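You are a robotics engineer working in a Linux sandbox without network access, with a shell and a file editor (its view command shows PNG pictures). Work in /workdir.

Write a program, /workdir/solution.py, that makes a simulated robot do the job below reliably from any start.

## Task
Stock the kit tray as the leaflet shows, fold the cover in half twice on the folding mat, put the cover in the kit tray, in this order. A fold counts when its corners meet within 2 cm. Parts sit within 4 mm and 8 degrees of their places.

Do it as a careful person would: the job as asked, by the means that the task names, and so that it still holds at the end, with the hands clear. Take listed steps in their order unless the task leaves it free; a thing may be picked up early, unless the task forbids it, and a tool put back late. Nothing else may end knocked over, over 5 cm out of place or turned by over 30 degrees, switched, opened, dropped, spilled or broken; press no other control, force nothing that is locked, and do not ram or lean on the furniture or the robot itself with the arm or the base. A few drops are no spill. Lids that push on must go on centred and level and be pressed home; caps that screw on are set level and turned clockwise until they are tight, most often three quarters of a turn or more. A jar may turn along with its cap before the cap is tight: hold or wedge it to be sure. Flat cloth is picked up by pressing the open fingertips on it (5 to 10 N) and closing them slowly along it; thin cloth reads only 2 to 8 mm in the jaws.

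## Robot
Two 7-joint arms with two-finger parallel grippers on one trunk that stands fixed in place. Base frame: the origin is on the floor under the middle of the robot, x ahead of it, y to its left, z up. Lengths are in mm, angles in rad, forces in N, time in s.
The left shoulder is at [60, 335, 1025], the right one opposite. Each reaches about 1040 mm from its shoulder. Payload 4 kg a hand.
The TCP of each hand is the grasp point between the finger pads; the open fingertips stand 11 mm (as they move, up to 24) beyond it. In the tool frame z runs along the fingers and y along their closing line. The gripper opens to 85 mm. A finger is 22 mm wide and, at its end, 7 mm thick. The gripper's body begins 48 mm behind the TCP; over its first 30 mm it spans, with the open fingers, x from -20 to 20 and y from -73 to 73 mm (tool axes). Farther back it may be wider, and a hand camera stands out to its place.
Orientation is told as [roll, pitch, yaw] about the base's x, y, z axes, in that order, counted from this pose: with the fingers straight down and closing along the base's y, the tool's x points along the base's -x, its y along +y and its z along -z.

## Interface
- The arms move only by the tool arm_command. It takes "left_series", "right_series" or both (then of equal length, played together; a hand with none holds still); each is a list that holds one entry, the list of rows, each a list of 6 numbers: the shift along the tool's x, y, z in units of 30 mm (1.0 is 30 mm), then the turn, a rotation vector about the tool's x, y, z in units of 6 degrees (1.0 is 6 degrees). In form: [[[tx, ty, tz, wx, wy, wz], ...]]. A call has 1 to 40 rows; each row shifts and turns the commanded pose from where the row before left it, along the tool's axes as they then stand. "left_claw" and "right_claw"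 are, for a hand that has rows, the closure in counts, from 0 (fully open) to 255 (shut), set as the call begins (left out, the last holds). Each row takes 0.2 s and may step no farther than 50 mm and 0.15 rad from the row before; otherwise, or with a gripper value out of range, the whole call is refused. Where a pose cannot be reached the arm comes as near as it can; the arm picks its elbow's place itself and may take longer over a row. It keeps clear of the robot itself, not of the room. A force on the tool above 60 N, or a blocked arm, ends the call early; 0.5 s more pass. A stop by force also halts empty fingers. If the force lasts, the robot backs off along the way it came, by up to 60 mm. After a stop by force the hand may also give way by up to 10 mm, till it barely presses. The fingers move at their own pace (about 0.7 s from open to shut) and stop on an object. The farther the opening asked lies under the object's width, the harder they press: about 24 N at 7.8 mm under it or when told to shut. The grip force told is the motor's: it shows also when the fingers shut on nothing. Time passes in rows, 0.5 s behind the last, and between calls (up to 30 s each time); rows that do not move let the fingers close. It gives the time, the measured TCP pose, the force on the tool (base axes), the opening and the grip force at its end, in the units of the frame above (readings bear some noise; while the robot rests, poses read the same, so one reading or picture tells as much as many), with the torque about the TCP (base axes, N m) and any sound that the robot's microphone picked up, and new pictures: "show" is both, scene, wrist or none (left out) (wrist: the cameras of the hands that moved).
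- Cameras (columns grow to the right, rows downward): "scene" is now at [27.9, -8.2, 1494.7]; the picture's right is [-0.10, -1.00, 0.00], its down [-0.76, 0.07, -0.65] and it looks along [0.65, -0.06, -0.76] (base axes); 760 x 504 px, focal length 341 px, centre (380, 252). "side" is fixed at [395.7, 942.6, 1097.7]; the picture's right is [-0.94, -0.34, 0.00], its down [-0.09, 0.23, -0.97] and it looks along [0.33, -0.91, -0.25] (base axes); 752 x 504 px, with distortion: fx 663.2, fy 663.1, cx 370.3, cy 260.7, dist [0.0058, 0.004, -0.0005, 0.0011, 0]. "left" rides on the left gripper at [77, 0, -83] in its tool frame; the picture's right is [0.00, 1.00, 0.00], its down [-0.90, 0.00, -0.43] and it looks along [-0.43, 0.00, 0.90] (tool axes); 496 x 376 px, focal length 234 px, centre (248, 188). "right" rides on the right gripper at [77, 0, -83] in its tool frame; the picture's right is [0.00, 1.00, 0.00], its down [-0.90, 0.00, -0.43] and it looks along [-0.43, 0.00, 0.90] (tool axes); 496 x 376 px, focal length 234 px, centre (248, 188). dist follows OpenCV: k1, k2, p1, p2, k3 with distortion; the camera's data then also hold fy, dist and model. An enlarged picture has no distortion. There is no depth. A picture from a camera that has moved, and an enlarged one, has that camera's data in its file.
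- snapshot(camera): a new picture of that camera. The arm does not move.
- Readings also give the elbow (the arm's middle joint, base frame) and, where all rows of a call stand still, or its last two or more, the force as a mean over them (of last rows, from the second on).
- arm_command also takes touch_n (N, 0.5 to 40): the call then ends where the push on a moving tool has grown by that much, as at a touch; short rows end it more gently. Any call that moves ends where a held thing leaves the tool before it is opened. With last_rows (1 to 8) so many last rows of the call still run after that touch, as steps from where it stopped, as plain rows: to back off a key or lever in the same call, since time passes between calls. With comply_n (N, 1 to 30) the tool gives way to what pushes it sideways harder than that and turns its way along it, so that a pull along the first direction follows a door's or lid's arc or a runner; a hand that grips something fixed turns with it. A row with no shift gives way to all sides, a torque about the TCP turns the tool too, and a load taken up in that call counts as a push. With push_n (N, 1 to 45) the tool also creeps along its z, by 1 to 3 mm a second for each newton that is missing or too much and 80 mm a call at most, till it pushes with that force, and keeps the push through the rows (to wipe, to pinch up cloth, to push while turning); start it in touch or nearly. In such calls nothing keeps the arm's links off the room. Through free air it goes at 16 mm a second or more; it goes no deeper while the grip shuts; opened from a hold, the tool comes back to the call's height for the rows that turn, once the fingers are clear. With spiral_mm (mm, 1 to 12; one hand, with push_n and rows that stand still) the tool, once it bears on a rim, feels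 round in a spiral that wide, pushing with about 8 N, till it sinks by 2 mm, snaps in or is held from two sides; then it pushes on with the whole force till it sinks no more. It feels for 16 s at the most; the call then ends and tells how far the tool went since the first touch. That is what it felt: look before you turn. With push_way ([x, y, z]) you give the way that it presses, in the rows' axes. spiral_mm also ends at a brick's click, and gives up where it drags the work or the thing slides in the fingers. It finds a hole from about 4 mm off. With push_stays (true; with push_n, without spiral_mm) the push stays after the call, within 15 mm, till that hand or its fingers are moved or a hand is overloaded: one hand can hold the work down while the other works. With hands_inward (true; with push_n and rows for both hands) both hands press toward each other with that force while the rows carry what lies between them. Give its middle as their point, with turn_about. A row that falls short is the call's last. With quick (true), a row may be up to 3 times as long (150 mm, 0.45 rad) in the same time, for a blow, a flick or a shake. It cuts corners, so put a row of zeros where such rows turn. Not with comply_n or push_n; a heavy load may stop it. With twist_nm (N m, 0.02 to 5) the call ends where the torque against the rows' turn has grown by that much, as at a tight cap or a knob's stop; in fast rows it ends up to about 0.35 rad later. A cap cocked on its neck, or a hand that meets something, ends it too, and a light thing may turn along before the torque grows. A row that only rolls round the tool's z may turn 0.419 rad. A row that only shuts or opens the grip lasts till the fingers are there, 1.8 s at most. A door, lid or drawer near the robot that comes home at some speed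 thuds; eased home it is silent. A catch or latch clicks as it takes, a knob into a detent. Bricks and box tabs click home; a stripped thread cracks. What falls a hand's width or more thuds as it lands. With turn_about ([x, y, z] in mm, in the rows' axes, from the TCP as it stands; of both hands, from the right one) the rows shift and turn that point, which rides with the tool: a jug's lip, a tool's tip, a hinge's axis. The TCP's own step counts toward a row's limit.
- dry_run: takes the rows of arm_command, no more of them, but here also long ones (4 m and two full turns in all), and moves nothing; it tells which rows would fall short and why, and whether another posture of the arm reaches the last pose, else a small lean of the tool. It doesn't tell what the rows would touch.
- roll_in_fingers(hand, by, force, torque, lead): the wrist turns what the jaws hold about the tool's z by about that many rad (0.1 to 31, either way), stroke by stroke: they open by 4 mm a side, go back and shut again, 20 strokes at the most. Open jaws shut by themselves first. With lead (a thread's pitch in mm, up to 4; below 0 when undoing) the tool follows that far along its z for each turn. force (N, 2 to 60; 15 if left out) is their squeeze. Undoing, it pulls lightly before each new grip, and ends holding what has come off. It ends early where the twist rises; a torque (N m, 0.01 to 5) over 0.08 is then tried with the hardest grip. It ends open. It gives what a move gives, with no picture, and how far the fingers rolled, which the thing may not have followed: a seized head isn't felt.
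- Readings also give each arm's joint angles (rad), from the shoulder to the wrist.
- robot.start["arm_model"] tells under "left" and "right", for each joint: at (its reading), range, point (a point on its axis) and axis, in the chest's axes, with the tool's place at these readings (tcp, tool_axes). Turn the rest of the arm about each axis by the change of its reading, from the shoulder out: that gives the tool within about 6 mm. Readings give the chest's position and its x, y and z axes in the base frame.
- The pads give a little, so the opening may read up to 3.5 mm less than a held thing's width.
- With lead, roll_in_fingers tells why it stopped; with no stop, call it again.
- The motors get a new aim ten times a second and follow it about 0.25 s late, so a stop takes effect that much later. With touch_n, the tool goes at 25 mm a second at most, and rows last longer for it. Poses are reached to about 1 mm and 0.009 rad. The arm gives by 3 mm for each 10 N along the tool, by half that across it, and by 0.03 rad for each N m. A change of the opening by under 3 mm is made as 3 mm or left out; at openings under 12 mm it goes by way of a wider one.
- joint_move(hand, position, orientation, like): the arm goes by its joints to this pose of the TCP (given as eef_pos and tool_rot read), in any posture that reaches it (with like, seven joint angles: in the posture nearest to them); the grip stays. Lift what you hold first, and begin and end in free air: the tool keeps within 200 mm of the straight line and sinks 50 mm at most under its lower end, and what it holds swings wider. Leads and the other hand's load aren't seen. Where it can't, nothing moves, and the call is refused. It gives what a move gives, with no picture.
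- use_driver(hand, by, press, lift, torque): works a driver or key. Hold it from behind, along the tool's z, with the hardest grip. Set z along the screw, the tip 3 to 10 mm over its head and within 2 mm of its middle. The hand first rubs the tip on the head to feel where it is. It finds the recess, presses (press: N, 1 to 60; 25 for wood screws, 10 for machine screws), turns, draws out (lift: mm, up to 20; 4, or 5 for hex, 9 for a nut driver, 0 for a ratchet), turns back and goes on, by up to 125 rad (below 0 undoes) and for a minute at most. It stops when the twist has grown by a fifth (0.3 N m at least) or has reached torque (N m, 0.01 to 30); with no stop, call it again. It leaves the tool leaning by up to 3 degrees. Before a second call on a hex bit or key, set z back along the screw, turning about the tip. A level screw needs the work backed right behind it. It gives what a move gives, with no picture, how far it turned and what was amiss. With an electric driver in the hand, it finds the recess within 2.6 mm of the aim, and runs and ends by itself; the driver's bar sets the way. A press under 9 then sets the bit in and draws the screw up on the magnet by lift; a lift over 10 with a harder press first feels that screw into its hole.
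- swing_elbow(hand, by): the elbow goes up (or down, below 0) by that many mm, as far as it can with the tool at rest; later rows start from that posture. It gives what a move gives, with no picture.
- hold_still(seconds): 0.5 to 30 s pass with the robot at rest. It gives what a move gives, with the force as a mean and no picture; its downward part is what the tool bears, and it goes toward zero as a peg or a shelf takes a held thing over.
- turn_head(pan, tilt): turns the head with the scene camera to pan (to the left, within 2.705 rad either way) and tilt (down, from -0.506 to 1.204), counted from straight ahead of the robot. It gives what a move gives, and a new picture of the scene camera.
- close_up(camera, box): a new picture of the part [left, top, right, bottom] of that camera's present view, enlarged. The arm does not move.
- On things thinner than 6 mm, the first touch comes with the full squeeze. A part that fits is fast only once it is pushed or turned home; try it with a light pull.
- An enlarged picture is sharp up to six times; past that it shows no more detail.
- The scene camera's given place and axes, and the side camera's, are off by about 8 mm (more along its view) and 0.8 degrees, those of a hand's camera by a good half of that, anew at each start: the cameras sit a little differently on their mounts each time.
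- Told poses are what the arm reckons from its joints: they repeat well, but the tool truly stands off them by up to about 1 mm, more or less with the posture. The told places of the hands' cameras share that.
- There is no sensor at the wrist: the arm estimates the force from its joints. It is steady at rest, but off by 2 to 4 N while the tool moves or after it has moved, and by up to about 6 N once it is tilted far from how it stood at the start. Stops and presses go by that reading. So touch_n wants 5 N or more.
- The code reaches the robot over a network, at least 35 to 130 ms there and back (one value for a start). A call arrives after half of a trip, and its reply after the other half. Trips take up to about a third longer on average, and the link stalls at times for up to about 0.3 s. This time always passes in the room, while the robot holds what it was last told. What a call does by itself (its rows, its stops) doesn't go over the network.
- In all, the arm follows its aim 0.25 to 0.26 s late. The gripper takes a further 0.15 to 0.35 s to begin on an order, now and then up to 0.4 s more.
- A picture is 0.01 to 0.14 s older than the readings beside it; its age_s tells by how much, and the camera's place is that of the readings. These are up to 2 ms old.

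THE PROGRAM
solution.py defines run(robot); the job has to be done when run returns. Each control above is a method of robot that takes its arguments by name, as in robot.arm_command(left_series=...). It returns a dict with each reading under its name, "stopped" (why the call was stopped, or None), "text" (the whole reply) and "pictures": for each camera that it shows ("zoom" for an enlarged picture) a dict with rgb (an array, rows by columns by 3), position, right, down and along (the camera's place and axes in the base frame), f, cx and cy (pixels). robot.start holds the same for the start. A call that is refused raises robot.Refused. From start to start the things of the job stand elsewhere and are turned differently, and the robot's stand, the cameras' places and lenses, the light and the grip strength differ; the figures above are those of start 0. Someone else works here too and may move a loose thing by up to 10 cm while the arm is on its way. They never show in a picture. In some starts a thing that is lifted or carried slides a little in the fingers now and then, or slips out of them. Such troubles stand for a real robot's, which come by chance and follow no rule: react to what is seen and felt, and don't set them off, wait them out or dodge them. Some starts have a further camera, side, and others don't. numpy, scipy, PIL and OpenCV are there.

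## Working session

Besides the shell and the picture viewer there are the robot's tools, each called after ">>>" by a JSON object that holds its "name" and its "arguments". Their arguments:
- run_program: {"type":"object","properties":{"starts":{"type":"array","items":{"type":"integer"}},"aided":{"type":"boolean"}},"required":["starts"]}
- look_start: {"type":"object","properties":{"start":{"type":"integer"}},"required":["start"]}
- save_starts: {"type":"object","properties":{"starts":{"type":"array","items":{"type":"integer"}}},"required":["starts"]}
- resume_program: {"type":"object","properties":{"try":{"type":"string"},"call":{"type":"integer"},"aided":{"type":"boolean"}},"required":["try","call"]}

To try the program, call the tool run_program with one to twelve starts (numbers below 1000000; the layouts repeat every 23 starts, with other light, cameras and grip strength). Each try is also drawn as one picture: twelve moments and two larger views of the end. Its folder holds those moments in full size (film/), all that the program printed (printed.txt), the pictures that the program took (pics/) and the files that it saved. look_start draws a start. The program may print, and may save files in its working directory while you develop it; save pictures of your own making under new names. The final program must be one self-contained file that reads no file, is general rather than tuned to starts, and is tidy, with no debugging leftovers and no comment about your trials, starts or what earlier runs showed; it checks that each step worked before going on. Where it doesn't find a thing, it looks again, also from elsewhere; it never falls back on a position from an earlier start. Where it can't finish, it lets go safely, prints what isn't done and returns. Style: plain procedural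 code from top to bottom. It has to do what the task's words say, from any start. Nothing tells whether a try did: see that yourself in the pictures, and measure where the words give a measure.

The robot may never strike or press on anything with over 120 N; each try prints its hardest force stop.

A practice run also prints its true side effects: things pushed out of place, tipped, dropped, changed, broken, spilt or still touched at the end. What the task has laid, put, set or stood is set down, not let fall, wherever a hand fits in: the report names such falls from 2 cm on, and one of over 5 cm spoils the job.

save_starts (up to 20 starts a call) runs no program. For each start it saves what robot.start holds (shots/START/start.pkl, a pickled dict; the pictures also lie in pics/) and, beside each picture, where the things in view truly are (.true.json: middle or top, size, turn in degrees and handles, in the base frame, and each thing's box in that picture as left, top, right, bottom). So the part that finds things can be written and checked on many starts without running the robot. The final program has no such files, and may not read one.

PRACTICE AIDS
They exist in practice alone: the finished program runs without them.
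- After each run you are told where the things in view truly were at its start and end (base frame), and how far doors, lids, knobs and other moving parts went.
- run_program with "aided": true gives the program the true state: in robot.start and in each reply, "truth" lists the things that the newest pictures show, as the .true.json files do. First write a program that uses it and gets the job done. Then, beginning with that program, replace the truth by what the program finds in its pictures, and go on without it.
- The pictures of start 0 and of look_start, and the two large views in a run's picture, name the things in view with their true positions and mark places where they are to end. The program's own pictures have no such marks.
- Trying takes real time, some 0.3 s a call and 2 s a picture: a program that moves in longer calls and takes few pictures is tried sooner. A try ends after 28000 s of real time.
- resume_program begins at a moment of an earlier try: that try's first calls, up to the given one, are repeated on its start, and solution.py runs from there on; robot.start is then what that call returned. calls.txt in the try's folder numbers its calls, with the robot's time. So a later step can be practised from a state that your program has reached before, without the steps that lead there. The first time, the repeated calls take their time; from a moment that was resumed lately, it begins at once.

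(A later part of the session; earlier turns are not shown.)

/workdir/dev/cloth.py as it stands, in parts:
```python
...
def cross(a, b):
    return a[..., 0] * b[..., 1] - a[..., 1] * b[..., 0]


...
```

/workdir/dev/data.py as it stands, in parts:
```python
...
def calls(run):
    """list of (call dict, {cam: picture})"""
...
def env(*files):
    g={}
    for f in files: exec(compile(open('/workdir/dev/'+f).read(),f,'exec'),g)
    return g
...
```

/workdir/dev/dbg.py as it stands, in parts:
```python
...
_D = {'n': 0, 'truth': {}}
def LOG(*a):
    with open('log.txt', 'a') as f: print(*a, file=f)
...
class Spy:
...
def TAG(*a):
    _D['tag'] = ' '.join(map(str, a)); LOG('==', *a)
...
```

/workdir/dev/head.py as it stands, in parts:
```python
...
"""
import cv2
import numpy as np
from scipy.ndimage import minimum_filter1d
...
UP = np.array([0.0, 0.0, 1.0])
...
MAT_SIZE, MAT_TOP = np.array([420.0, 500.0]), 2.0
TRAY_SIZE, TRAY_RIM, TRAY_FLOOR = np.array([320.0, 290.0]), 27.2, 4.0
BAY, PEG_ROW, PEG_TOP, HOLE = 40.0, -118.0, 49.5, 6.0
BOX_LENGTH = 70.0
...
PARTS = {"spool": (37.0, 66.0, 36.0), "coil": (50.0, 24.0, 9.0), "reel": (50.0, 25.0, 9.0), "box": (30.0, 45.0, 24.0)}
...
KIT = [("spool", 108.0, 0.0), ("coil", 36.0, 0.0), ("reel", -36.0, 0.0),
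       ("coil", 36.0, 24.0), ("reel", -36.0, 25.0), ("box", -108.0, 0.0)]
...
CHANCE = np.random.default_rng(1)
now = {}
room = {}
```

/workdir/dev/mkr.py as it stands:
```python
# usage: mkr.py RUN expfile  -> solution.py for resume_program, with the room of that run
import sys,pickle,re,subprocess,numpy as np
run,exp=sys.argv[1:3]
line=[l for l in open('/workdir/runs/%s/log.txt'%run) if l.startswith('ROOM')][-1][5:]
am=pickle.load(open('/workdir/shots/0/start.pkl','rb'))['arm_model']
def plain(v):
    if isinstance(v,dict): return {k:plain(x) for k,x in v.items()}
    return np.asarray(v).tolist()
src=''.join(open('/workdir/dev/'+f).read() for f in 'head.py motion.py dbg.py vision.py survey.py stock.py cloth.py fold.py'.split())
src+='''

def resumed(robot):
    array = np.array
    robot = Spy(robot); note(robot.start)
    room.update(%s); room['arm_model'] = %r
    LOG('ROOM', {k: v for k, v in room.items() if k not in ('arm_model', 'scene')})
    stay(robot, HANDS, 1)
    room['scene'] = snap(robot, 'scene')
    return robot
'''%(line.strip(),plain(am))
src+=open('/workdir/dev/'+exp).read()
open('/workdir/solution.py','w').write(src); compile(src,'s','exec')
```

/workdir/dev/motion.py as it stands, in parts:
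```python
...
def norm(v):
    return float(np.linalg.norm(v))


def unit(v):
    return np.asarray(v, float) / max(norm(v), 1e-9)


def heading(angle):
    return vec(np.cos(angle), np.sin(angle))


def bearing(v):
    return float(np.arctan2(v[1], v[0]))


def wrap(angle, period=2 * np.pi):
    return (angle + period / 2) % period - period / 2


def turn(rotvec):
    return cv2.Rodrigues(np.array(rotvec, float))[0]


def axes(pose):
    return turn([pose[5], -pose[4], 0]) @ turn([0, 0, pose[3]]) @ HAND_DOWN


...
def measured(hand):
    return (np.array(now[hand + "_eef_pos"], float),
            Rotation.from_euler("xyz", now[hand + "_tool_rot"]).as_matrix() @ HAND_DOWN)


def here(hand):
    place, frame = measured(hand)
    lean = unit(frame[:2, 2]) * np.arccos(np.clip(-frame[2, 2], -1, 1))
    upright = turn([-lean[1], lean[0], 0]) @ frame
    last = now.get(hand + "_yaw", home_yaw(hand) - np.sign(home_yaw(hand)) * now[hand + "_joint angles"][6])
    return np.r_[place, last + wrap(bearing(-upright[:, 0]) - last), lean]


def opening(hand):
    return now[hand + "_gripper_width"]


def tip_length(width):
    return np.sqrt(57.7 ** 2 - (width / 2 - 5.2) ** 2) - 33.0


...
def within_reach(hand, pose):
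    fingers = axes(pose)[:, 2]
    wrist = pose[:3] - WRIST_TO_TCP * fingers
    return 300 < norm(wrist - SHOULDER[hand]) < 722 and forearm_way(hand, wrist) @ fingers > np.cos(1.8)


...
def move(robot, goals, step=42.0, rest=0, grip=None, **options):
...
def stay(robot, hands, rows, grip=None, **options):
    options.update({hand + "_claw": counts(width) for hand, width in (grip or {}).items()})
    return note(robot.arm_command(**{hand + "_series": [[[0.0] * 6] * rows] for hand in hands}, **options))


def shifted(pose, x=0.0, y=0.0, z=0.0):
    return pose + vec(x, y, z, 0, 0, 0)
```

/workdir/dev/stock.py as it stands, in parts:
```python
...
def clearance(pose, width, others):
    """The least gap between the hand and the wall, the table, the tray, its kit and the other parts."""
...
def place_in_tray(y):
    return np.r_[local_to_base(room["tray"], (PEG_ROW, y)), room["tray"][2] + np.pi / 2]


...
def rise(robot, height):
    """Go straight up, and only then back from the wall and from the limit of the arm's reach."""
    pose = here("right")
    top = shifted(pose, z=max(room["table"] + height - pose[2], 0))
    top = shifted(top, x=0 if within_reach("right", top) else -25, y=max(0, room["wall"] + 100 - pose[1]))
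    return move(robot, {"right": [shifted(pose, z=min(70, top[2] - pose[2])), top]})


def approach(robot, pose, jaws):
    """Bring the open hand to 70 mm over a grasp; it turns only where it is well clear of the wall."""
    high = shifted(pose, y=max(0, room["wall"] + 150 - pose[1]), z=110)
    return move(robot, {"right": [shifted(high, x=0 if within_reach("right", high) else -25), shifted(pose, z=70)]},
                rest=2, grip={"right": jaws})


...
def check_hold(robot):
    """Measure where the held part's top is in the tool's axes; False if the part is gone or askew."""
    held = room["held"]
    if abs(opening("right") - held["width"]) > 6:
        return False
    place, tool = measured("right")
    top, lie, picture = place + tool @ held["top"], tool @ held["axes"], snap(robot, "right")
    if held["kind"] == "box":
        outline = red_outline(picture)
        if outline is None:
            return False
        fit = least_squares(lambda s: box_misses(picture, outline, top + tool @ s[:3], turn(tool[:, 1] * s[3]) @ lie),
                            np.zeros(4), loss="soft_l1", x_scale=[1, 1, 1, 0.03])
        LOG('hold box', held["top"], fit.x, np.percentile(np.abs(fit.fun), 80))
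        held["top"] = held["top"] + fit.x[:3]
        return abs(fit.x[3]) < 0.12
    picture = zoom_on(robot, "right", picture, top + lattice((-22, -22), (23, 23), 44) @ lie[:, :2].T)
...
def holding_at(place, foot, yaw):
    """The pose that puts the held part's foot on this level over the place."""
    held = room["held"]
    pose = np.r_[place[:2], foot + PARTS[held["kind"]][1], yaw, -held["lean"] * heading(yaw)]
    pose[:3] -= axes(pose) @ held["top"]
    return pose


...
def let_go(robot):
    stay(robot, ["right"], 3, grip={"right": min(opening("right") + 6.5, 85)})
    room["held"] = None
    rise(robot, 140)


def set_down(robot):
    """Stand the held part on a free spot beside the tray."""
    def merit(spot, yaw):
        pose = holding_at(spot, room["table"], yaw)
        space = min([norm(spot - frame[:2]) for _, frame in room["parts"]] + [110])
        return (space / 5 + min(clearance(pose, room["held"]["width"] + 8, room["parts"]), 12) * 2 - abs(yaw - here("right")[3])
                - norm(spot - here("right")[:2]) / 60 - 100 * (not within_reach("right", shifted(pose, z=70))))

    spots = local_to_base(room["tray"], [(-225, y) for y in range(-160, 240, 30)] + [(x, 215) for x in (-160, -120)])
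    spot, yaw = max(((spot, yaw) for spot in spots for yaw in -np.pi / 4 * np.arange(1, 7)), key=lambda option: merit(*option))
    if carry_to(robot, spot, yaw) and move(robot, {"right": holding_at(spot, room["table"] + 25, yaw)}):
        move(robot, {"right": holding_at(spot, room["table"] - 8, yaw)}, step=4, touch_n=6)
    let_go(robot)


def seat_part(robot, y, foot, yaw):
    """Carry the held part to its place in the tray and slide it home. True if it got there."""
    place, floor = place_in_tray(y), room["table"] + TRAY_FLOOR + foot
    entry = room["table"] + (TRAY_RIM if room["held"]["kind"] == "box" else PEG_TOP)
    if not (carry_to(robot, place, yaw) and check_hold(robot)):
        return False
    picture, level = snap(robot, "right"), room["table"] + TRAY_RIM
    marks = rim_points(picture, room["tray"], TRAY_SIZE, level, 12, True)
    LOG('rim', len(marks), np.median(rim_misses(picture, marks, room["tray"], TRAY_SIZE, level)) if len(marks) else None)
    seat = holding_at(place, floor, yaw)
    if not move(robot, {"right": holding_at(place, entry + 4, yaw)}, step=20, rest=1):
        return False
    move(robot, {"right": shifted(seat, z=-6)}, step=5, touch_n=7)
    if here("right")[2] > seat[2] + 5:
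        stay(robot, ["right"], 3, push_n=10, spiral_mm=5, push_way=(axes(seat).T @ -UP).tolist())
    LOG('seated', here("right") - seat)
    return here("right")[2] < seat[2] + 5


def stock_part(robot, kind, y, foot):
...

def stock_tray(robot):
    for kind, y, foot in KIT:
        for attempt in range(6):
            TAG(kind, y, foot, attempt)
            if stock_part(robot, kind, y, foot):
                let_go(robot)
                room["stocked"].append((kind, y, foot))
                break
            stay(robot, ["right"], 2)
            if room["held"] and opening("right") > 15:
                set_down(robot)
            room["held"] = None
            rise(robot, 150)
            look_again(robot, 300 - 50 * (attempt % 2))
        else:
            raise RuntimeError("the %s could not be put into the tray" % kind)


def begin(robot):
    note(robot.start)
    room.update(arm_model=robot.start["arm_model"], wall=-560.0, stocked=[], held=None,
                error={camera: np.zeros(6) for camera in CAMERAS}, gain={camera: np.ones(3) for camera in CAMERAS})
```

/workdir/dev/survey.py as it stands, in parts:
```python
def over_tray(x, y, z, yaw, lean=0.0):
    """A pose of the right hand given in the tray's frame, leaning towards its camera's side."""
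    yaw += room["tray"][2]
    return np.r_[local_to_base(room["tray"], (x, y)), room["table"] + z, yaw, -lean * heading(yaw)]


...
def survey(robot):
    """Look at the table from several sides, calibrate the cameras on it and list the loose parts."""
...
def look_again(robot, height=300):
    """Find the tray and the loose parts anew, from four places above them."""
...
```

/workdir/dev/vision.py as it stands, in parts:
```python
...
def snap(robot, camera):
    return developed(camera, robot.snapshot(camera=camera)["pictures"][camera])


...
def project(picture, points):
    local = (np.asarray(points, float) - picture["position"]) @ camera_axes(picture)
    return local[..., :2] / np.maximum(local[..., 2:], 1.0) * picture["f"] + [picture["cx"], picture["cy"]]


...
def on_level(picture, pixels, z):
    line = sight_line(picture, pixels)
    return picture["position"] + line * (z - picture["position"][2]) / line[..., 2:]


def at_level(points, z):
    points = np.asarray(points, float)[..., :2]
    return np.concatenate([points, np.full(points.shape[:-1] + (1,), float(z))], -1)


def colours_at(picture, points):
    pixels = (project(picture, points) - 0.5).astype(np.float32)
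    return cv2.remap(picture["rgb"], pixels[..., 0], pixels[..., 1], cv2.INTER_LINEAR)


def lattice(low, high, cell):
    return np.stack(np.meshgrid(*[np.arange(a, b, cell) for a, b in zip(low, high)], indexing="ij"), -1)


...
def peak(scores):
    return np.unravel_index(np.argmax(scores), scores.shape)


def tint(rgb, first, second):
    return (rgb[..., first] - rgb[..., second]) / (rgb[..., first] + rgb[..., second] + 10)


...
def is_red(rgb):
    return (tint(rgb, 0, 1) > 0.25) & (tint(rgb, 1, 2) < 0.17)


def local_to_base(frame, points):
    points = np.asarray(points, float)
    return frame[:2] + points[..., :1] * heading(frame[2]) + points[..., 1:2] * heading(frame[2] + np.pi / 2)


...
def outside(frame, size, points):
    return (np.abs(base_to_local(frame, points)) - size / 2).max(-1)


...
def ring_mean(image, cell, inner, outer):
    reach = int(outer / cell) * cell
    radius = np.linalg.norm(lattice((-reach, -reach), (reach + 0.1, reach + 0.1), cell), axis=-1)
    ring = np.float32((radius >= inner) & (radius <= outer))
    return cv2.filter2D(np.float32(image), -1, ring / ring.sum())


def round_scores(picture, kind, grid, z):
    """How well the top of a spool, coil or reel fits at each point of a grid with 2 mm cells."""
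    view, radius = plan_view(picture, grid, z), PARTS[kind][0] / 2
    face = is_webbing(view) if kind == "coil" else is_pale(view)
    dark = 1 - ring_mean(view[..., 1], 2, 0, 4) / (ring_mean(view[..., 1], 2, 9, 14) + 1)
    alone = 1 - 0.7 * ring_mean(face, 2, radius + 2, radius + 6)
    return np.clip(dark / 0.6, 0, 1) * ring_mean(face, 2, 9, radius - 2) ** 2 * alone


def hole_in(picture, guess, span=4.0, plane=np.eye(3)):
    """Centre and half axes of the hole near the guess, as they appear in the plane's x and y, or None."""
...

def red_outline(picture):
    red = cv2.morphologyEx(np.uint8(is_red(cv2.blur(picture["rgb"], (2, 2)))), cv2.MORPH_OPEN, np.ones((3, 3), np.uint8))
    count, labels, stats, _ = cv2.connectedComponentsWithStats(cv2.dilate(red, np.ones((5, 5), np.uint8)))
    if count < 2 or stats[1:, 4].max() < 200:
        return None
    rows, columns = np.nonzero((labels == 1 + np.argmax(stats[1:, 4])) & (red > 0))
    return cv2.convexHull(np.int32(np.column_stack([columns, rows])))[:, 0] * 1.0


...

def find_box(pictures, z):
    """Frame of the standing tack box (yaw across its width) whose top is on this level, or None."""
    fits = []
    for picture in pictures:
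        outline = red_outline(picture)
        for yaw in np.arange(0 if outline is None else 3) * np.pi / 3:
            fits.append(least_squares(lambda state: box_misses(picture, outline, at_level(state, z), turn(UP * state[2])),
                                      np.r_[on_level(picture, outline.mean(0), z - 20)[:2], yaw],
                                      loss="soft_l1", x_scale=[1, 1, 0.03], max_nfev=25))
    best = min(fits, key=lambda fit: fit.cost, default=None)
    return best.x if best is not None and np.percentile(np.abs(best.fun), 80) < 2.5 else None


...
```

```bash
cd /workdir; python - <<'E'
import json,re,glob
for d in '008_start0 009_start6 032_start10 032_start16 036_start30 036_start35 036_start43 036_start44'.split():
    L=open('runs/%s/log.txt'%d).read().split('\n'); C=[json.loads(l) for l in open('runs/%s/calls.jsonl'%d)]
    for i,l in enumerate(L):
        if l.startswith(('== edge','== spread')): break
        if l.startswith('== '): tag=l[3:]
        if 'held thing left' in l:
            n=int(L[i-1].split()[0][1:]); pos=re.search(r'\|r (\[.*?\])',L[i-1]).group(1)
            seen={}
            for c in C:
                if n<c['n']<n+12:
                    for t in c['truth'] or []:
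                        if t['name'].endswith(tag.split()[0]): seen[tuple(int(v) for v in t['centre'])]=t.get('tilt')
            tray=[t['centre'] for c in C for t in c['truth'] or [] if 'tray' in t['name'] and 'centre' in t][0]
            print(d,tag,pos,'tray',tray[:2],seen)
E
```

```text
008_start0 spool 108.0 0.0 1 [631.8, -333.7, 893.9] tray [778.0, -348.0] {(594, -319, 759): 90}
009_start6 reel -36.0 25.0 0 [708.9, -187.7, 851.5] tray [778.0, -348.0] {(665, -370, 756): 0, (723, -143, 752): 0}
032_start10 spool 108.0 0.0 1 [701.5, -54.3, 858.7] tray [778.0, -248.0] {(724, -9, 773): 0}
032_start10 spool 108.0 0.0 3 [707.0, -41.4, 858.0] tray [778.0, -248.0] {(726, -15, 773): 0}
032_start16 box -108.0 0.0 0 [624.9, -588.0, 850.2] tray [778.0, -448.0] {(587, -621, 762): 0}
036_start30 reel -36.0 0.0 0 [602.7, -253.6, 830.0] tray [778.0, -298.0] {(730, -52, 752): 0, (575, -210, 752): 0}
036_start30 coil 36.0 24.0 0 [549.2, -484.9, 852.0] tray [778.0, -298.0] {(660, -261, 756): 0, (550, -526, 752): 0}
036_start35 box -108.0 0.0 0 [657.9, -406.9, 853.7] tray [778.0, -298.0] {(659, -384, 778): 92}
036_start43 reel -36.0 0.0 0 [654.3, -285.2, 827.7] tray [778.0, -248.0] {(668, -39, 752): 0, (562, -290, 752): 180}
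036_start44 spool 108.0 0.0 0 [640.3, -248.8, 858.9] tray [778.0, -248.0] {(663, -309, 762): 90}
```

```bash
cd /workdir
python - <<'E'
import re
s=open('dev/vision.py').read()
old=s[s.index('def red_outline'):s.index('def find_box')]
new='''def solid(kind, trim=0.0):
    """Points that span a part, about its middle; the box's x runs across its width."""
    width, height, _ = PARTS[kind]
    if kind == "box":
        return (lattice((0, 0, 0), (2, 2, 2), 1).reshape(-1, 3) - 0.5) * [width, BOX_LENGTH, height]
    return np.array([(*(width / 2 - trim) * heading(angle), side * (height / 2 - trim))
                     for angle in np.arange(24) * np.pi / 12 for side in (-1, 1)])


def body_outline(picture, kind):
    """The convex outline, in pixels, of the box or of the spool's thread, or None."""
    rgb = cv2.blur(picture["rgb"], (2, 2))
    pixels = lattice((0, 0), rgb.shape[:2], 1)[..., ::-1]
    mask = is_red(rgb) if kind == "box" else is_thread(rgb) & (outside(room["mat"], MAT_SIZE, on_level(picture, pixels, room["table"] + 20)) > 0)
    mask = cv2.morphologyEx(np.uint8(mask), cv2.MORPH_OPEN, np.ones((3, 3), np.uint8))
    count, labels, stats, _ = cv2.connectedComponentsWithStats(cv2.dilate(mask, np.ones((5, 5), np.uint8)))
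    if count < 2 or stats[1:, 4].max() < 200:
        return None
    return cv2.convexHull(np.int32(pixels[(labels == 1 + np.argmax(stats[1:, 4])) & (mask > 0)]))[:, 0] * 1.0


def hull_misses(picture, outline, points):
    """How far, in mm, a solid with these points overlaps the outline in 24 directions."""
    ways = heading(np.arange(24) * np.pi / 12)
    depth = (points[np.argsort(points[:, 2])[len(points) // 2:]].mean(0) - picture["position"]) @ picture["along"]
    return ((project(picture, points) @ ways).max(0) - (outline @ ways).max(0) - 1.3) * depth / picture["f"] - 0.4


def box_misses(picture, outline, top, frame):
    return hull_misses(picture, outline, top + (solid("box") - UP * PARTS["box"][1] / 2) @ frame.T)


'''
s=s.replace(old,new).replace('red_outline(picture)','body_outline(picture, "box")')
s=s.replace('''def local_to_base''','''def is_thread(rgb):
    return (tint(rgb, 0, 1) > 0.1) & (tint(rgb, 1, 2) > 0.18)


def local_to_base''',1)
s=s.replace('def round_scores(picture, kind, grid, z):','def round_scores(picture, kind, grid, z, apart=0.7):').replace('1 - 0.7 * ring_mean(face','1 - apart * ring_mean(face')
open('dev/vision.py','w').write(s)
s=open('dev/stock.py').read()
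s=s.replace('red_outline(picture)','body_outline(picture, "box")')
a=s.index('def stock_tray'); tail=s[a:]
open('dev/stock.py','w').write(s[:a].rstrip()+'\n')
open('dev/rescue.py','w').write('''

def label_is_upright(pictures, middle, frame):
    """Whether the large word on the box's sides stands over the small print, counted along the frame's z."""
    face, heights, white = lattice((-28, -19), (28.1, 19.1), 1.0), np.arange(-19, 20), 1e-9 + np.zeros(39)
    for picture, side in ((picture, side) for picture in pictures for side in (-1, 1)):
        facing = side * frame[:, 0] @ unit(picture["position"] - middle)
        rgb = colours_at(picture, middle + side * PARTS["box"][0] / 2 * frame[:, 0] + face @ frame[:, 1:].T)
        if facing > 0.3 and is_red(rgb).mean() > 0.4:
            redness = tint(rgb, 0, 1)
            white += facing * np.clip(np.percentile(redness, 70) - redness - 0.05, 0, 1).mean(0)
    LOG('label', np.int32(white / white.max() * 9))
    return np.convolve(white, np.ones(11), "same").argmax() > 19


def fit_fallen(pictures, kind):
    """Middle and axes of the spool or the box however it lies, or None."""
    def misses(state, frame):
        points = state[:3] + solid(kind, 2) @ (turn(state[3:]) @ frame).T
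        return np.concatenate([hull_misses(picture, outline, points) for picture, outline in seen] + [state[3:]])

    seen = [(picture, body_outline(picture, kind)) for picture in pictures]
    seen = [(picture, outline) for picture, outline in seen
            if outline is not None and outline.min() > 1 and (outline.max(0) < np.array(picture["rgb"].shape[1::-1]) - 2).all()]
    if len(seen) < 2:
        return None
    start = np.r_[np.median([on_level(picture, outline.mean(0), room["table"] + 25) for picture, outline in seen], axis=0), 0, 0, 0]
    frames = [turn(UP * yaw) @ turn(tip) for yaw in np.arange(4) * np.pi / 4 for tip in np.pi / 2 * np.diag([1, 1, 0])]
    fit, frame = min(((least_squares(misses, start, args=(frame,), loss="cauchy", f_scale=1.5, x_scale=[1] * 3 + [0.03] * 3, max_nfev=30), frame)
                      for frame in frames), key=lambda entry: entry[0].cost)
    LOG('fallen fit', len(seen), np.percentile(np.abs(fit.fun), [50, 80]))
    middle, frame = fit.x[:3], turn(fit.x[3:]) @ frame
    if np.median(np.abs(fit.fun)) > 2.5:
        return None
    upright = label_is_upright(pictures, middle, frame) if kind == "box" else frame[2, 2] > 0
    return middle, frame if upright else frame * [1, -1, -1]


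def find_stray_hole(pictures, kind):
    """Middle and axes of a coil or reel that shows its hole where none is known to be, or None."""
    known = [at_level(frame, room["table"] + PARTS[name][1]) for name, frame in room["parts"]]
    known += [at_level(place_in_tray(y), room["table"] + TRAY_FLOOR + foot + PARTS[name][1]) for name, y, foot in room["stocked"]
              if (name, y, foot + PARTS[name][1]) not in room["stocked"]]
    pictures = [dict(picture, rgb=picture["rgb"].copy()) for picture in pictures]
    for picture, top in ((picture, top) for picture in pictures for top in known):
        cv2.fillConvexPoly(picture["rgb"], np.int32(project(picture, top + at_level(14 * heading(np.arange(12) * np.pi / 6).T, 0))), (0, 0, 0))
    grid, levels = lattice(room["tray"][:2] - (290, 260), room["tray"][:2] + (160, 260), 2.0), room["table"] + np.arange(24, 80, 4)
    scores = np.array([np.sort([round_scores(picture, kind, grid, level, 0) for picture in pictures], axis=0)[:-1].sum(0) for level in levels])
    level, row, column = peak(scores)
    LOG('stray score', scores.max())
    return (at_level(grid[row, column], levels[level] - PARTS[kind][1] / 2), np.eye(3)) if scores.max() > 0.6 else None


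def find_fallen(pictures, kind):
    return fit_fallen(pictures, kind) if kind in ("spool", "box") else find_stray_hole(pictures, kind)


def pitched(place, yaw, lean):
    return np.r_[place, yaw, -lean * heading(yaw)]


def ways_to_grip(kind, frame):
    """For each level line that the jaws can close along: yaw, width, and the axis to be stood upright or level."""
    width, height, _ = PARTS[kind]
    if kind == "box":
        lines = [(frame[:, 0], width, 2), (frame[:, 1], BOX_LENGTH, 2), (frame[:, 2], height, 0)]
    elif abs(frame[2, 2]) < 0.97:
        lines = [(unit(np.cross(UP, frame[:, 2])), width, 2)]
    else:
        lines = [(np.r_[heading(angle), 0], width, 2) for angle in np.arange(12) * np.pi / 12]
    return [(yaw, width, axis) for line, width, axis in lines if abs(line[2]) < 0.6
            for yaw in bearing(line) + np.pi * np.arange(-3.5, 1) if -6 < yaw < 0]


def plan_rescue(kind, middle, frame):
    """Grip, opening, width and the lean at which the part is then put down: upright if that can be done at once."""
    best = np.inf, None
    for yaw, width, axis in ways_to_grip(kind, frame):
        tilt = np.arctan2(frame[:2, axis] @ heading(yaw), frame[2, axis])
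        for lean, along, depth, spare in product((0, 0.3, -0.3, -0.6, -0.75, 0.8, 0.95), (0, -9, 9, -18, 18), (6, 0, -6), (18, 9)):
            if abs(along) > 9 * (kind in ("spool", "box")) * (1 + (abs(lean) < 0.4)):
                continue
            jaws = min(width + spare, 85)
            pose = pitched(middle + np.r_[along * heading(yaw), -depth], yaw, lean)
            pose[:3] -= (tip_length(width) - 8) * axes(pose)[:, 2]
            for quarters in range(-2, 3):
                last = lean - tilt + quarters * np.pi / 2
                askew = (abs(quarters) if kind == "box" else quarters % 2) if axis == 2 else 1.2
                cost = (20 * askew + 3 * abs(lean) + 3 * abs(last) + 0.3 * abs(along) + 0.4 * (6 - depth) - 0.3 * spare
                        + 0.5 * abs(yaw + 2.6) + 2 * CHANCE.random())
                if -0.85 < last < 1 and cost < best[0] and within_reach("right", pose) and within_reach("right", shifted(pose, z=90)):
                    cost += 6 * max(4 - clearance(pose, jaws, room["parts"]), 0)
                    best = min(best, (cost, (pose, jaws, width, last)), key=lambda entry: entry[0])
    LOG('rescue plan', best)
    return best[1]


def free_spots():
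    return local_to_base(room["tray"], [(-225, y) for y in range(-160, 240, 30)] + [(x, 215) for x in (-160, -120, -60)])


def rescue(robot, kind, middle):
    """Take up a part that has fallen, from wherever it lies, and put it on a free spot, turned toward upright."""
    views = []
    for x, y, lean in ((-110, 0, 0.3), (-20, -45, 0.1), (-20, 45, 0.1), (20, 0, -0.1)):
        pose = pitched(at_level((middle[0] + x, max(middle[1] + y, room["wall"] + 110)), room["table"] + 170), -np.pi, lean)
        move(robot, {"right": pose}, rest=2, grip={"right": 85})
        views.append(snap(robot, "right"))
    found = find_fallen(views, kind)
    LOG('fallen', kind, found and (found[0], found[1][:, 2]), [(t['centre'], t['yaw'], t['tilt']) for t in _D['all'] or [] if t['name'].endswith(kind)])
    plan = found and plan_rescue(kind, *found)
    if not plan or not approach(robot, plan[0], plan[1]):
        return
    (middle, frame), (pose, jaws, width, lean) = found, plan
    move(robot, {"right": pose}, step=8, touch_n=7)
    stay(robot, ["right"], 4, grip={"right": 0})
    if abs(opening("right") - width) < 10:
        place, tool = measured("right")
        put_down(robot, kind, tool.T @ (middle - place) * [1, 0, 1], tool.T @ frame, lean)
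    stay(robot, ["right"], 3, grip={"right": min(max(opening("right") + 10, jaws * (opening("right") < 5)), 85)})
    rise(robot, 170)


def put_down(robot, kind, middle, frame, lean):
    """Lower a held part, whose middle and axes are given in the tool's, onto the best free spot."""
    options = []
    for spot, yaw in product(free_spots(), -np.pi / 6 * np.arange(1, 12)):
        pose = pitched(at_level(spot, room["table"]), yaw, lean)
        lie = axes(pose) @ frame
        pose[:3] += UP * (solid(kind) @ lie[2]).max() - axes(pose) @ middle
        handy = lie[:2, 2] @ (-0.4, 0.9)
        if within_reach("right", pose) and within_reach("right", shifted(pose, z=90)):
            space = min([norm(spot - other[:2]) for _, other in room["parts"]] + [110])
            options.append((space / 4 + 3 * min(clearance(pose, opening("right") + 10, room["parts"]), 8) - abs(yaw - here("right")[3])
                            - norm(spot - here("right")[:2]) / 60 + 12 * (handy if kind == "box" else abs(handy)), pose))
    pose = max(options, key=lambda option: option[0])[1]
    high = room["table"] + 135
    lifted = shifted(here("right"), z=max(high - here("right")[2], 30))
    route = [lifted, shifted(lifted, y=max(0, room["wall"] + 150 - lifted[1])), shifted(pose, z=high - pose[2]), shifted(pose, z=18)]
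    if move(robot, {"right": route}, step=28, rest=1):
        move(robot, {"right": shifted(pose, z=-14)}, step=4, touch_n=6)


def sits_in_place(robot, kind, y, foot):
    """Look at a part that has been let go in the tray."""
    place, level = place_in_tray(y), room["table"] + TRAY_FLOOR + foot + PARTS[kind][1]
    move(robot, {"right": over_tray(PEG_ROW - 60, y, 170, -np.pi, 0.1)}, rest=2, grip={"right": 85})
    picture = snap(robot, "right")
    if kind == "box":
        found = find_box([picture], level)
        LOG('C sits', kind, None if found is None else found - place)
        return found is not None and norm(found[:2] - place[:2]) < 8 and abs(wrap(found[2] - place[2], np.pi)) < 0.15
    grid = lattice(place[:2] - 40, place[:2] + 40, 2.0)
    score = round_scores(picture, kind, grid, level, 0)[np.linalg.norm(grid - place[:2], axis=-1) < 5].max()
    LOG('C sits', kind, foot, round(score, 2))
    return score > 0.0


def is_missing(kind):
    return sum(part[0] == kind for part in room["parts"] + room["stocked"]) < sum(step[0] == kind for step in KIT)


def stock_tray(robot):
    for kind, y, foot in KIT:
        for attempt in range(9):
            TAG(kind, y, foot, attempt)
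            if stock_part(robot, kind, y, foot):
                let_go(robot)
                if sits_in_place(robot, kind, y, foot):
                    room["stocked"].append((kind, y, foot))
                    break
            stay(robot, ["right"], 2)
            if room["held"] and opening("right") > 15:
                held = room["held"]
                put_down(robot, kind, held["top"] - held["axes"][:, 2] * PARTS[kind][1] / 2, held["axes"], held["lean"])
                let_go(robot)
            room["held"] = None
            rise(robot, 150)
            views = look_again(robot, 300 - 50 * (attempt % 2))
            for _ in range(3):
                fallen = is_missing(kind) and find_fallen(views, kind)
                if not fallen:
                    break
                rescue(robot, kind, fallen[0])
                views = look_again(robot, 300)
        else:
            raise RuntimeError("the %s could not be put into the tray" % kind)


'''+tail[tail.index('def begin'):])
s=open('dev/stock.py').read()
s=s.replace(s[s.index('def set_down'):s.index('def seat_part')],'')
open('dev/stock.py','w').write(s)
s=open('dev/head.py').read()
s=s.replace('import cv2\n','from itertools import product\n\nimport cv2\n'); open('dev/head.py','w').write(s)
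s=open('dev/mkr.py').read().replace('stock.py cloth.py','stock.py rescue.py cloth.py'); open('dev/mkr.py','w').write(s)
E
cat > dev/t_resc.py <<'E'
from data import *
import pickle,time
g=env('head.py','motion.py','dbg.py','vision.py','survey.py','stock.py','rescue.py'); g['LOG']=print
array=np.array
def setup(run):
    line=[l for l in open('/workdir/runs/%s/log.txt'%run) if l.startswith('ROOM')][0][5:]
    g['room'].update(eval(line)); return {c['n']:(c,p) for c,p in calls('/workdir/runs/'+run)}
if __name__=='__main__':
  for run,ns,kind in (('036_start44',(32,34,36,38),'spool'),('036_start35',(120,122,124,126),'box')):
    C=setup(run); V=[g['developed']('right',C[n][1]['right']) for n in ns]
    g['room']['parts']=g['find_parts'](V); g['room']['stocked']=g['KIT'][:5] if kind=='box' else []
    t=time.time(); f=g['find_fallen'](V,kind); print(f[0],f[1].T,time.time()-t,[k for k,_ in g['room']['parts']])
    t=time.time(); g['plan_rescue'](kind,*f); print(time.time()-t)
    for k in ('coil','reel'): t=time.time(); print(k,g['find_fallen'](V,k),time.time()-t)
E
cd dev; python t_resc.py
```

```text
fallen fit 4 [1.11 4.34]
[ 662.58 -309.62  762.33] [[-0.02 -0.11 -0.99]
 [-0.12 -0.99  0.11]
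 [-0.99  0.12  0.  ]] 0.7334568500518799 ['coil', 'coil', 'reel', 'reel', 'box']
rescue plan (np.float64(31.969377830006373), (array([ 651.79, -308.34,  778.88,   -3.26,    0.79,   -0.09]), 55.0, 37.0, np.float64(-0.7673195257293906)))
0.24483656883239746
stray score 1.8669696
coil (array([ 557.18, -305.33,  757.29]), array([[1., 0., 0.],
       [0., 1., 0.],
       [0., 0., 1.]])) 0.7108356952667236
stray score 1.7782397
reel (array([ 533.18, -223.33,  760.79]), array([[1., 0., 0.],
       [0., 1., 0.],
       [0., 0., 1.]])) 0.7235033512115479
fallen fit 4 [0.42 1.03]
label [0 0 0 0 0 1 4 5 5 3 1 0 0 0 0 0 1 4 7 8 8 8 8 8 7 7 7 7 7 8 8 9 8 7 4 0 0 0 0]
[ 659.17 -384.14  780.95] [[-0.18  0.01 -0.98]
 [-0.94  0.31  0.17]
 [ 0.3   0.95 -0.05]] 0.34256434440612793 []
rescue plan (np.float64(7.410591215382233), (array([ 661.04, -378.41,  792.81,   -5.03,   -0.25,   -0.76]), 85, 70.0, np.float64(-0.8208946862988957)))
0.04787325859069824
stray score 1.9073154
coil (array([ 659.85, -261.78,  785.73]), array([[1., 0., 0.],
       [0., 1., 0.],
       [0., 0., 1.]])) 0.7106256484985352
stray score 1.8210425
reel (array([ 681.85, -309.78,  785.23]), array([[1., 0., 0.],
       [0., 1., 0.],
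       [0., 0., 1.]])) 0.7001192569732666
```

```bash
cd /workdir; python - <<'E'
s=open('dev/rescue.py').read()
s=s.replace('.T, 0))), (0, 0, 0))','.T, 0))), (255, 255, 0))')
s=s.replace('cost += 6 * max(4 - clearance(pose, jaws, room["parts"]), 0)','cost += 10 * max(4 - min(clearance(pose, gap, room["parts"]) for gap in (jaws, width)), 0)')
s=s.replace("    LOG('rescue plan', best)","    LOG('rescue plan', best, best[1] and clearance(best[1][0], best[1][1], room['parts']))")
open('dev/rescue.py','w').write(s)
E
cd dev; python t_resc.py | grep -v "^ \["| cut -c1-200
```

```text
fallen fit 4 [1.11 4.34]
[ 662.58 -309.62  762.33] [[-0.02 -0.11 -0.99]
rescue plan (np.float64(56.29224578820314), (array([ 680.46, -311.73,  783.47,   -3.26,   -0.  ,    0.  ]), 55.0, 37.0, np.float64(0.0034768010655059634))) 1.6861457525748165
0.46826720237731934
stray score 0.305902
coil None 0.711965799331665
stray score 1.3187191
reel (array([ 691.18, -115.33,  752.79]), array([[1., 0., 0.],
       [0., 1., 0.],
       [0., 0., 1.]])) 0.6870124340057373
fallen fit 4 [0.42 1.03]
label [0 0 0 0 0 1 4 5 5 3 1 0 0 0 0 0 1 4 7 8 8 8 8 8 7 7 7 7 7 8 8 9 8 7 4 0 0 0 0]
[ 659.17 -384.14  780.95] [[-0.18  0.01 -0.98]
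rescue plan (np.float64(9.78851400285822), (array([ 658.25, -386.96,  792.81,   -5.03,   -0.25,   -0.76]), 85, 70.0, np.float64(-0.8208946862988957))) 7.117140351331386
0.08632278442382812
stray score 0.17288648
coil None 0.7002449035644531
stray score 1.7850201
reel (array([ 681.85, -309.78,  785.23]), array([[1., 0., 0.],
       [0., 1., 0.],
       [0., 0., 1.]])) 0.717381477355957
```

```bash
cd /workdir; python - <<'E'
s=open('dev/rescue.py').read()
old=s[s.index("    level, row, column = peak(scores)"):s.index("def find_fallen")]
new='''    while scores.max() > 0.45:
        level, row, column = peak(scores)
        top = at_level(grid[row, column], levels[level])
        holes = [hole_in(picture, top) for picture in pictures]
        LOG('stray', top, round(scores.max(), 2), [hole and np.round(hole[1:], 1).tolist() for hole in holes])
        if sum(hole is not None and abs(max(hole[1:]) - HOLE) < 1.5 for hole in holes) > 1:
            return top - UP * PARTS[kind][1] / 2, np.eye(3)
        scores[:, np.linalg.norm(grid - top[:2], axis=-1) < 12] = 0
    return None


'''
s=s.replace(old,new)
open('dev/rescue.py','w').write(s)
E
cat > dev/exp10.py <<'E'


_carry = carry_to
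def carry_to(robot, place, yaw):
    kind = room["held"]["kind"]; key = (kind, len(room["stocked"]))
    if key in _D.setdefault('dropped', []) or _D['rng'].random() > (0.9 if kind in ('spool', 'box') else 0.45):
        return _carry(robot, place, yaw)
    _D['dropped'].append(key)
    start = here("right"); origin = start[:3] + axes(start) @ room["held"]["top"]
    tops = [TRAY_FLOOR + foot + PARTS[k][1] for k, y, foot in room["stocked"] if norm(place_in_tray(y)[:2] - place[:2]) < 80]
    foot = room["table"] + max(tops + [PEG_TOP]) + 9
    a, b = holding_at(origin, foot, start[3]), holding_at(place, foot, yaw)
    f = 1 - _D['rng'].uniform(25, 130) / max(norm(a[:3] - b[:3]), 131)
    move(robot, {"right": [a, a + f * (b - a)]}, step=28)
    move(robot, {"right": b}, step=20, grip={"right": min(opening("right") + 9, 85)})
    stay(robot, ["right"], 3, grip={"right": 0})
    LOG('C DROP', key)
    return False


def run(robot):
    robot = Spy(robot); begin(robot)
    _D['rng'] = np.random.default_rng(int(abs(now['left_eef_pos'][1] * 10 + now['right_eef_pos'][2] * 10)))
    try:
        survey(robot)
        LOG('ROOM', {k: v for k, v in room.items() if k not in ('arm_model', 'scene')})
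        stock_tray(robot)
    except RuntimeError as e:
        print('not done', e); LOG('C not done', e)
E
cd dev; python t_resc.py | grep "^stray\|^coil\|^reel" | cut -c1-150; cd ..; dev/mk.sh dev/head.py dev/motion.py dev/dbg.py dev/vision.py dev/survey.py dev/stock.py dev/rescue.py dev/exp10.py
```

```text
coil None 0.7132813930511475
stray [ 691.18 -115.33  765.29] 1.32 [None, None, None, None]
stray [ 689.18 -381.33  765.29] 1.23 [[7.9, 7.1], None, [5.0, 7.4], None]
stray [ 711.18 -115.33  765.29] 1.12 [None, [7.6, 5.2], [6.5, 7.7], None]
stray [ 659.18 -215.33  769.29] 0.97 [None, None, [5.7, 5.8], None]
stray [ 629.18 -329.33  765.29] 0.92 [None, None, None, [3.9, 6.8]]
stray [ 629.18 -379.33  765.29] 0.91 [None, [5.1, 8.4], [4.6, 7.5], None]
stray [ 657.18 -381.33  765.29] 0.89 [None, [7.9, 5.5], None, None]
stray [ 643.18 -381.33  765.29] 0.88 [None, [7.7, 5.6], None, None]
stray [ 631.18 -115.33  765.29] 0.85 [[7.4, 7.8], None, None, None]
stray [ 691.18 -349.33  765.29] 0.84 [None, None, None, None]
stray [ 687.18 -133.33  781.29] 0.84 [None, None, [3.5, 6.7], None]
stray [ 669.18 -381.33  765.29] 0.83 [None, None, None, [8.4, 5.0]]
stray [ 671.18 -113.33  765.29] 0.83 [None, [7.9, 4.6], None, [8.0, 4.9]]
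stray [ 691.18 -365.33  765.29] 0.81 [None, [7.9, 4.6], None, None]
stray [ 643.18 -115.33  765.29] 0.8 [None, None, None, [8.0, 4.9]]
stray [ 659.18 -141.33  769.29] 0.78 [None, None, [4.9, 4.6], None]
stray [ 723.18 -115.33  765.29] 0.77 [None, [7.9, 4.5], None, None]
stray [ 689.18 -333.33  773.29] 0.75 [None, None, None, [7.7, 5.0]]
stray [ 675.18 -365.33  809.29] 0.73 [[6.6, 8.1], None, None, None]
stray [ 693.18 -145.33  765.29] 0.73 [None, None, None, None]
stray [ 659.18 -113.33  765.29] 0.72 [[8.1, 7.3], [8.1, 4.5], None, [7.8, 5.0]]
stray [ 675.18 -129.33  809.29] 0.72 [None, [7.5, 4.6], None, [7.8, 4.3]]
stray [ 735.18 -115.33  765.29] 0.71 [[6.5, 6.3], None, None, [8.4, 4.8]]
stray [ 671.18 -161.33  817.29] 0.69 [None, None, None, None]
stray [ 747.18 -115.33  765.29] 0.68 [None, None, None, [7.7, 4.7]]
stray [ 691.18 -279.33  769.29] 0.68 [None, None, [3.6, 6.9], None]
stray [ 679.18 -351.33  797.29] 0.67 [None, [7.7, 4.1], [4.6, 6.9], None]
stray [ 691.18 -215.33  769.29] 0.67 [None, None, None, None]
stray [ 671.18 -221.33  817.29] 0.66 [None, None, None, None]
stray [ 679.18 -143.33  801.29] 0.66 [None, None, None, None]
stray [ 709.18 -381.33  765.29] 0.63 [[5.8, 7.7], None, None, [4.9, 5.9]]
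stray [ 629.18 -365.33  765.29] 0.63 [None, None, [5.9, 4.8], None]
stray [ 647.18 -131.33  813.29] 0.62 [None, [7.2, 4.0], None, [7.7, 4.2]]
stray [ 691.18 -263.33  769.29] 0.61 [None, None, None, None]
stray [ 691.18 -233.33  765.29] 0.61 [None, None, None, None]
stray [ 691.18 -163.33  769.29] 0.6 [None, None, None, None]
stray [ 693.18 -177.33  765.29] 0.6 [None, None, None, None]
stray [ 691.18 -249.33  769.29] 0.6 [None, None, None, None]
stray [ 627.18 -349.33  777.29] 0.58 [None, None, [6.1, 4.7], [3.6, 6.0]]
reel (array([ 627.18, -349.33,  764.79]), array([[1., 0., 0.],
coil None 0.7069222927093506
stray [ 681.85 -309.78  797.73] 1.79 [None, None, None, None]
stray [ 693.85 -305.78  769.73] 1.33 [None, None, None, None]
stray [ 675.85 -213.78  813.73] 1.29 [None, None, None, None]
stray [ 687.85 -217.78  785.73] 1.24 [None, None, None, None]
stray [ 685.85 -367.78  785.73] 1.21 [None, None, None, None]
stray [ 695.85 -375.78  777.73] 1.19 [None, None, None, None]
stray [ 683.85 -349.78  797.73] 1.16 [None, None, None, None]
stray [ 681.85 -297.78  801.73] 1.14 [None, None, None, None]
stray [ 667.85 -363.78  793.73] 1.09 [[7.7, 5.8], [7.2, 5.0], None, None]
stray [ 689.85 -319.78  785.73] 1.06 [None, None, None, None]
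stray [ 693.85 -293.78  769.73] 1.02 [None, None, None, None]
stray [ 693.85 -205.78  769.73] 1.0 [None, [3.5, 6.6], None, None]
stray [ 679.85 -227.78  805.73] 0.99 [None, None, None, None]
stray [ 711.85 -163.78  765.73] 0.9 [[4.5, 6.5], [5.1, 4.9], None, [6.7, 5.0]]
reel (array([ 711.85, -163.78,  753.23]), array([[1., 0., 0.],
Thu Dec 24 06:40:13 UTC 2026
```

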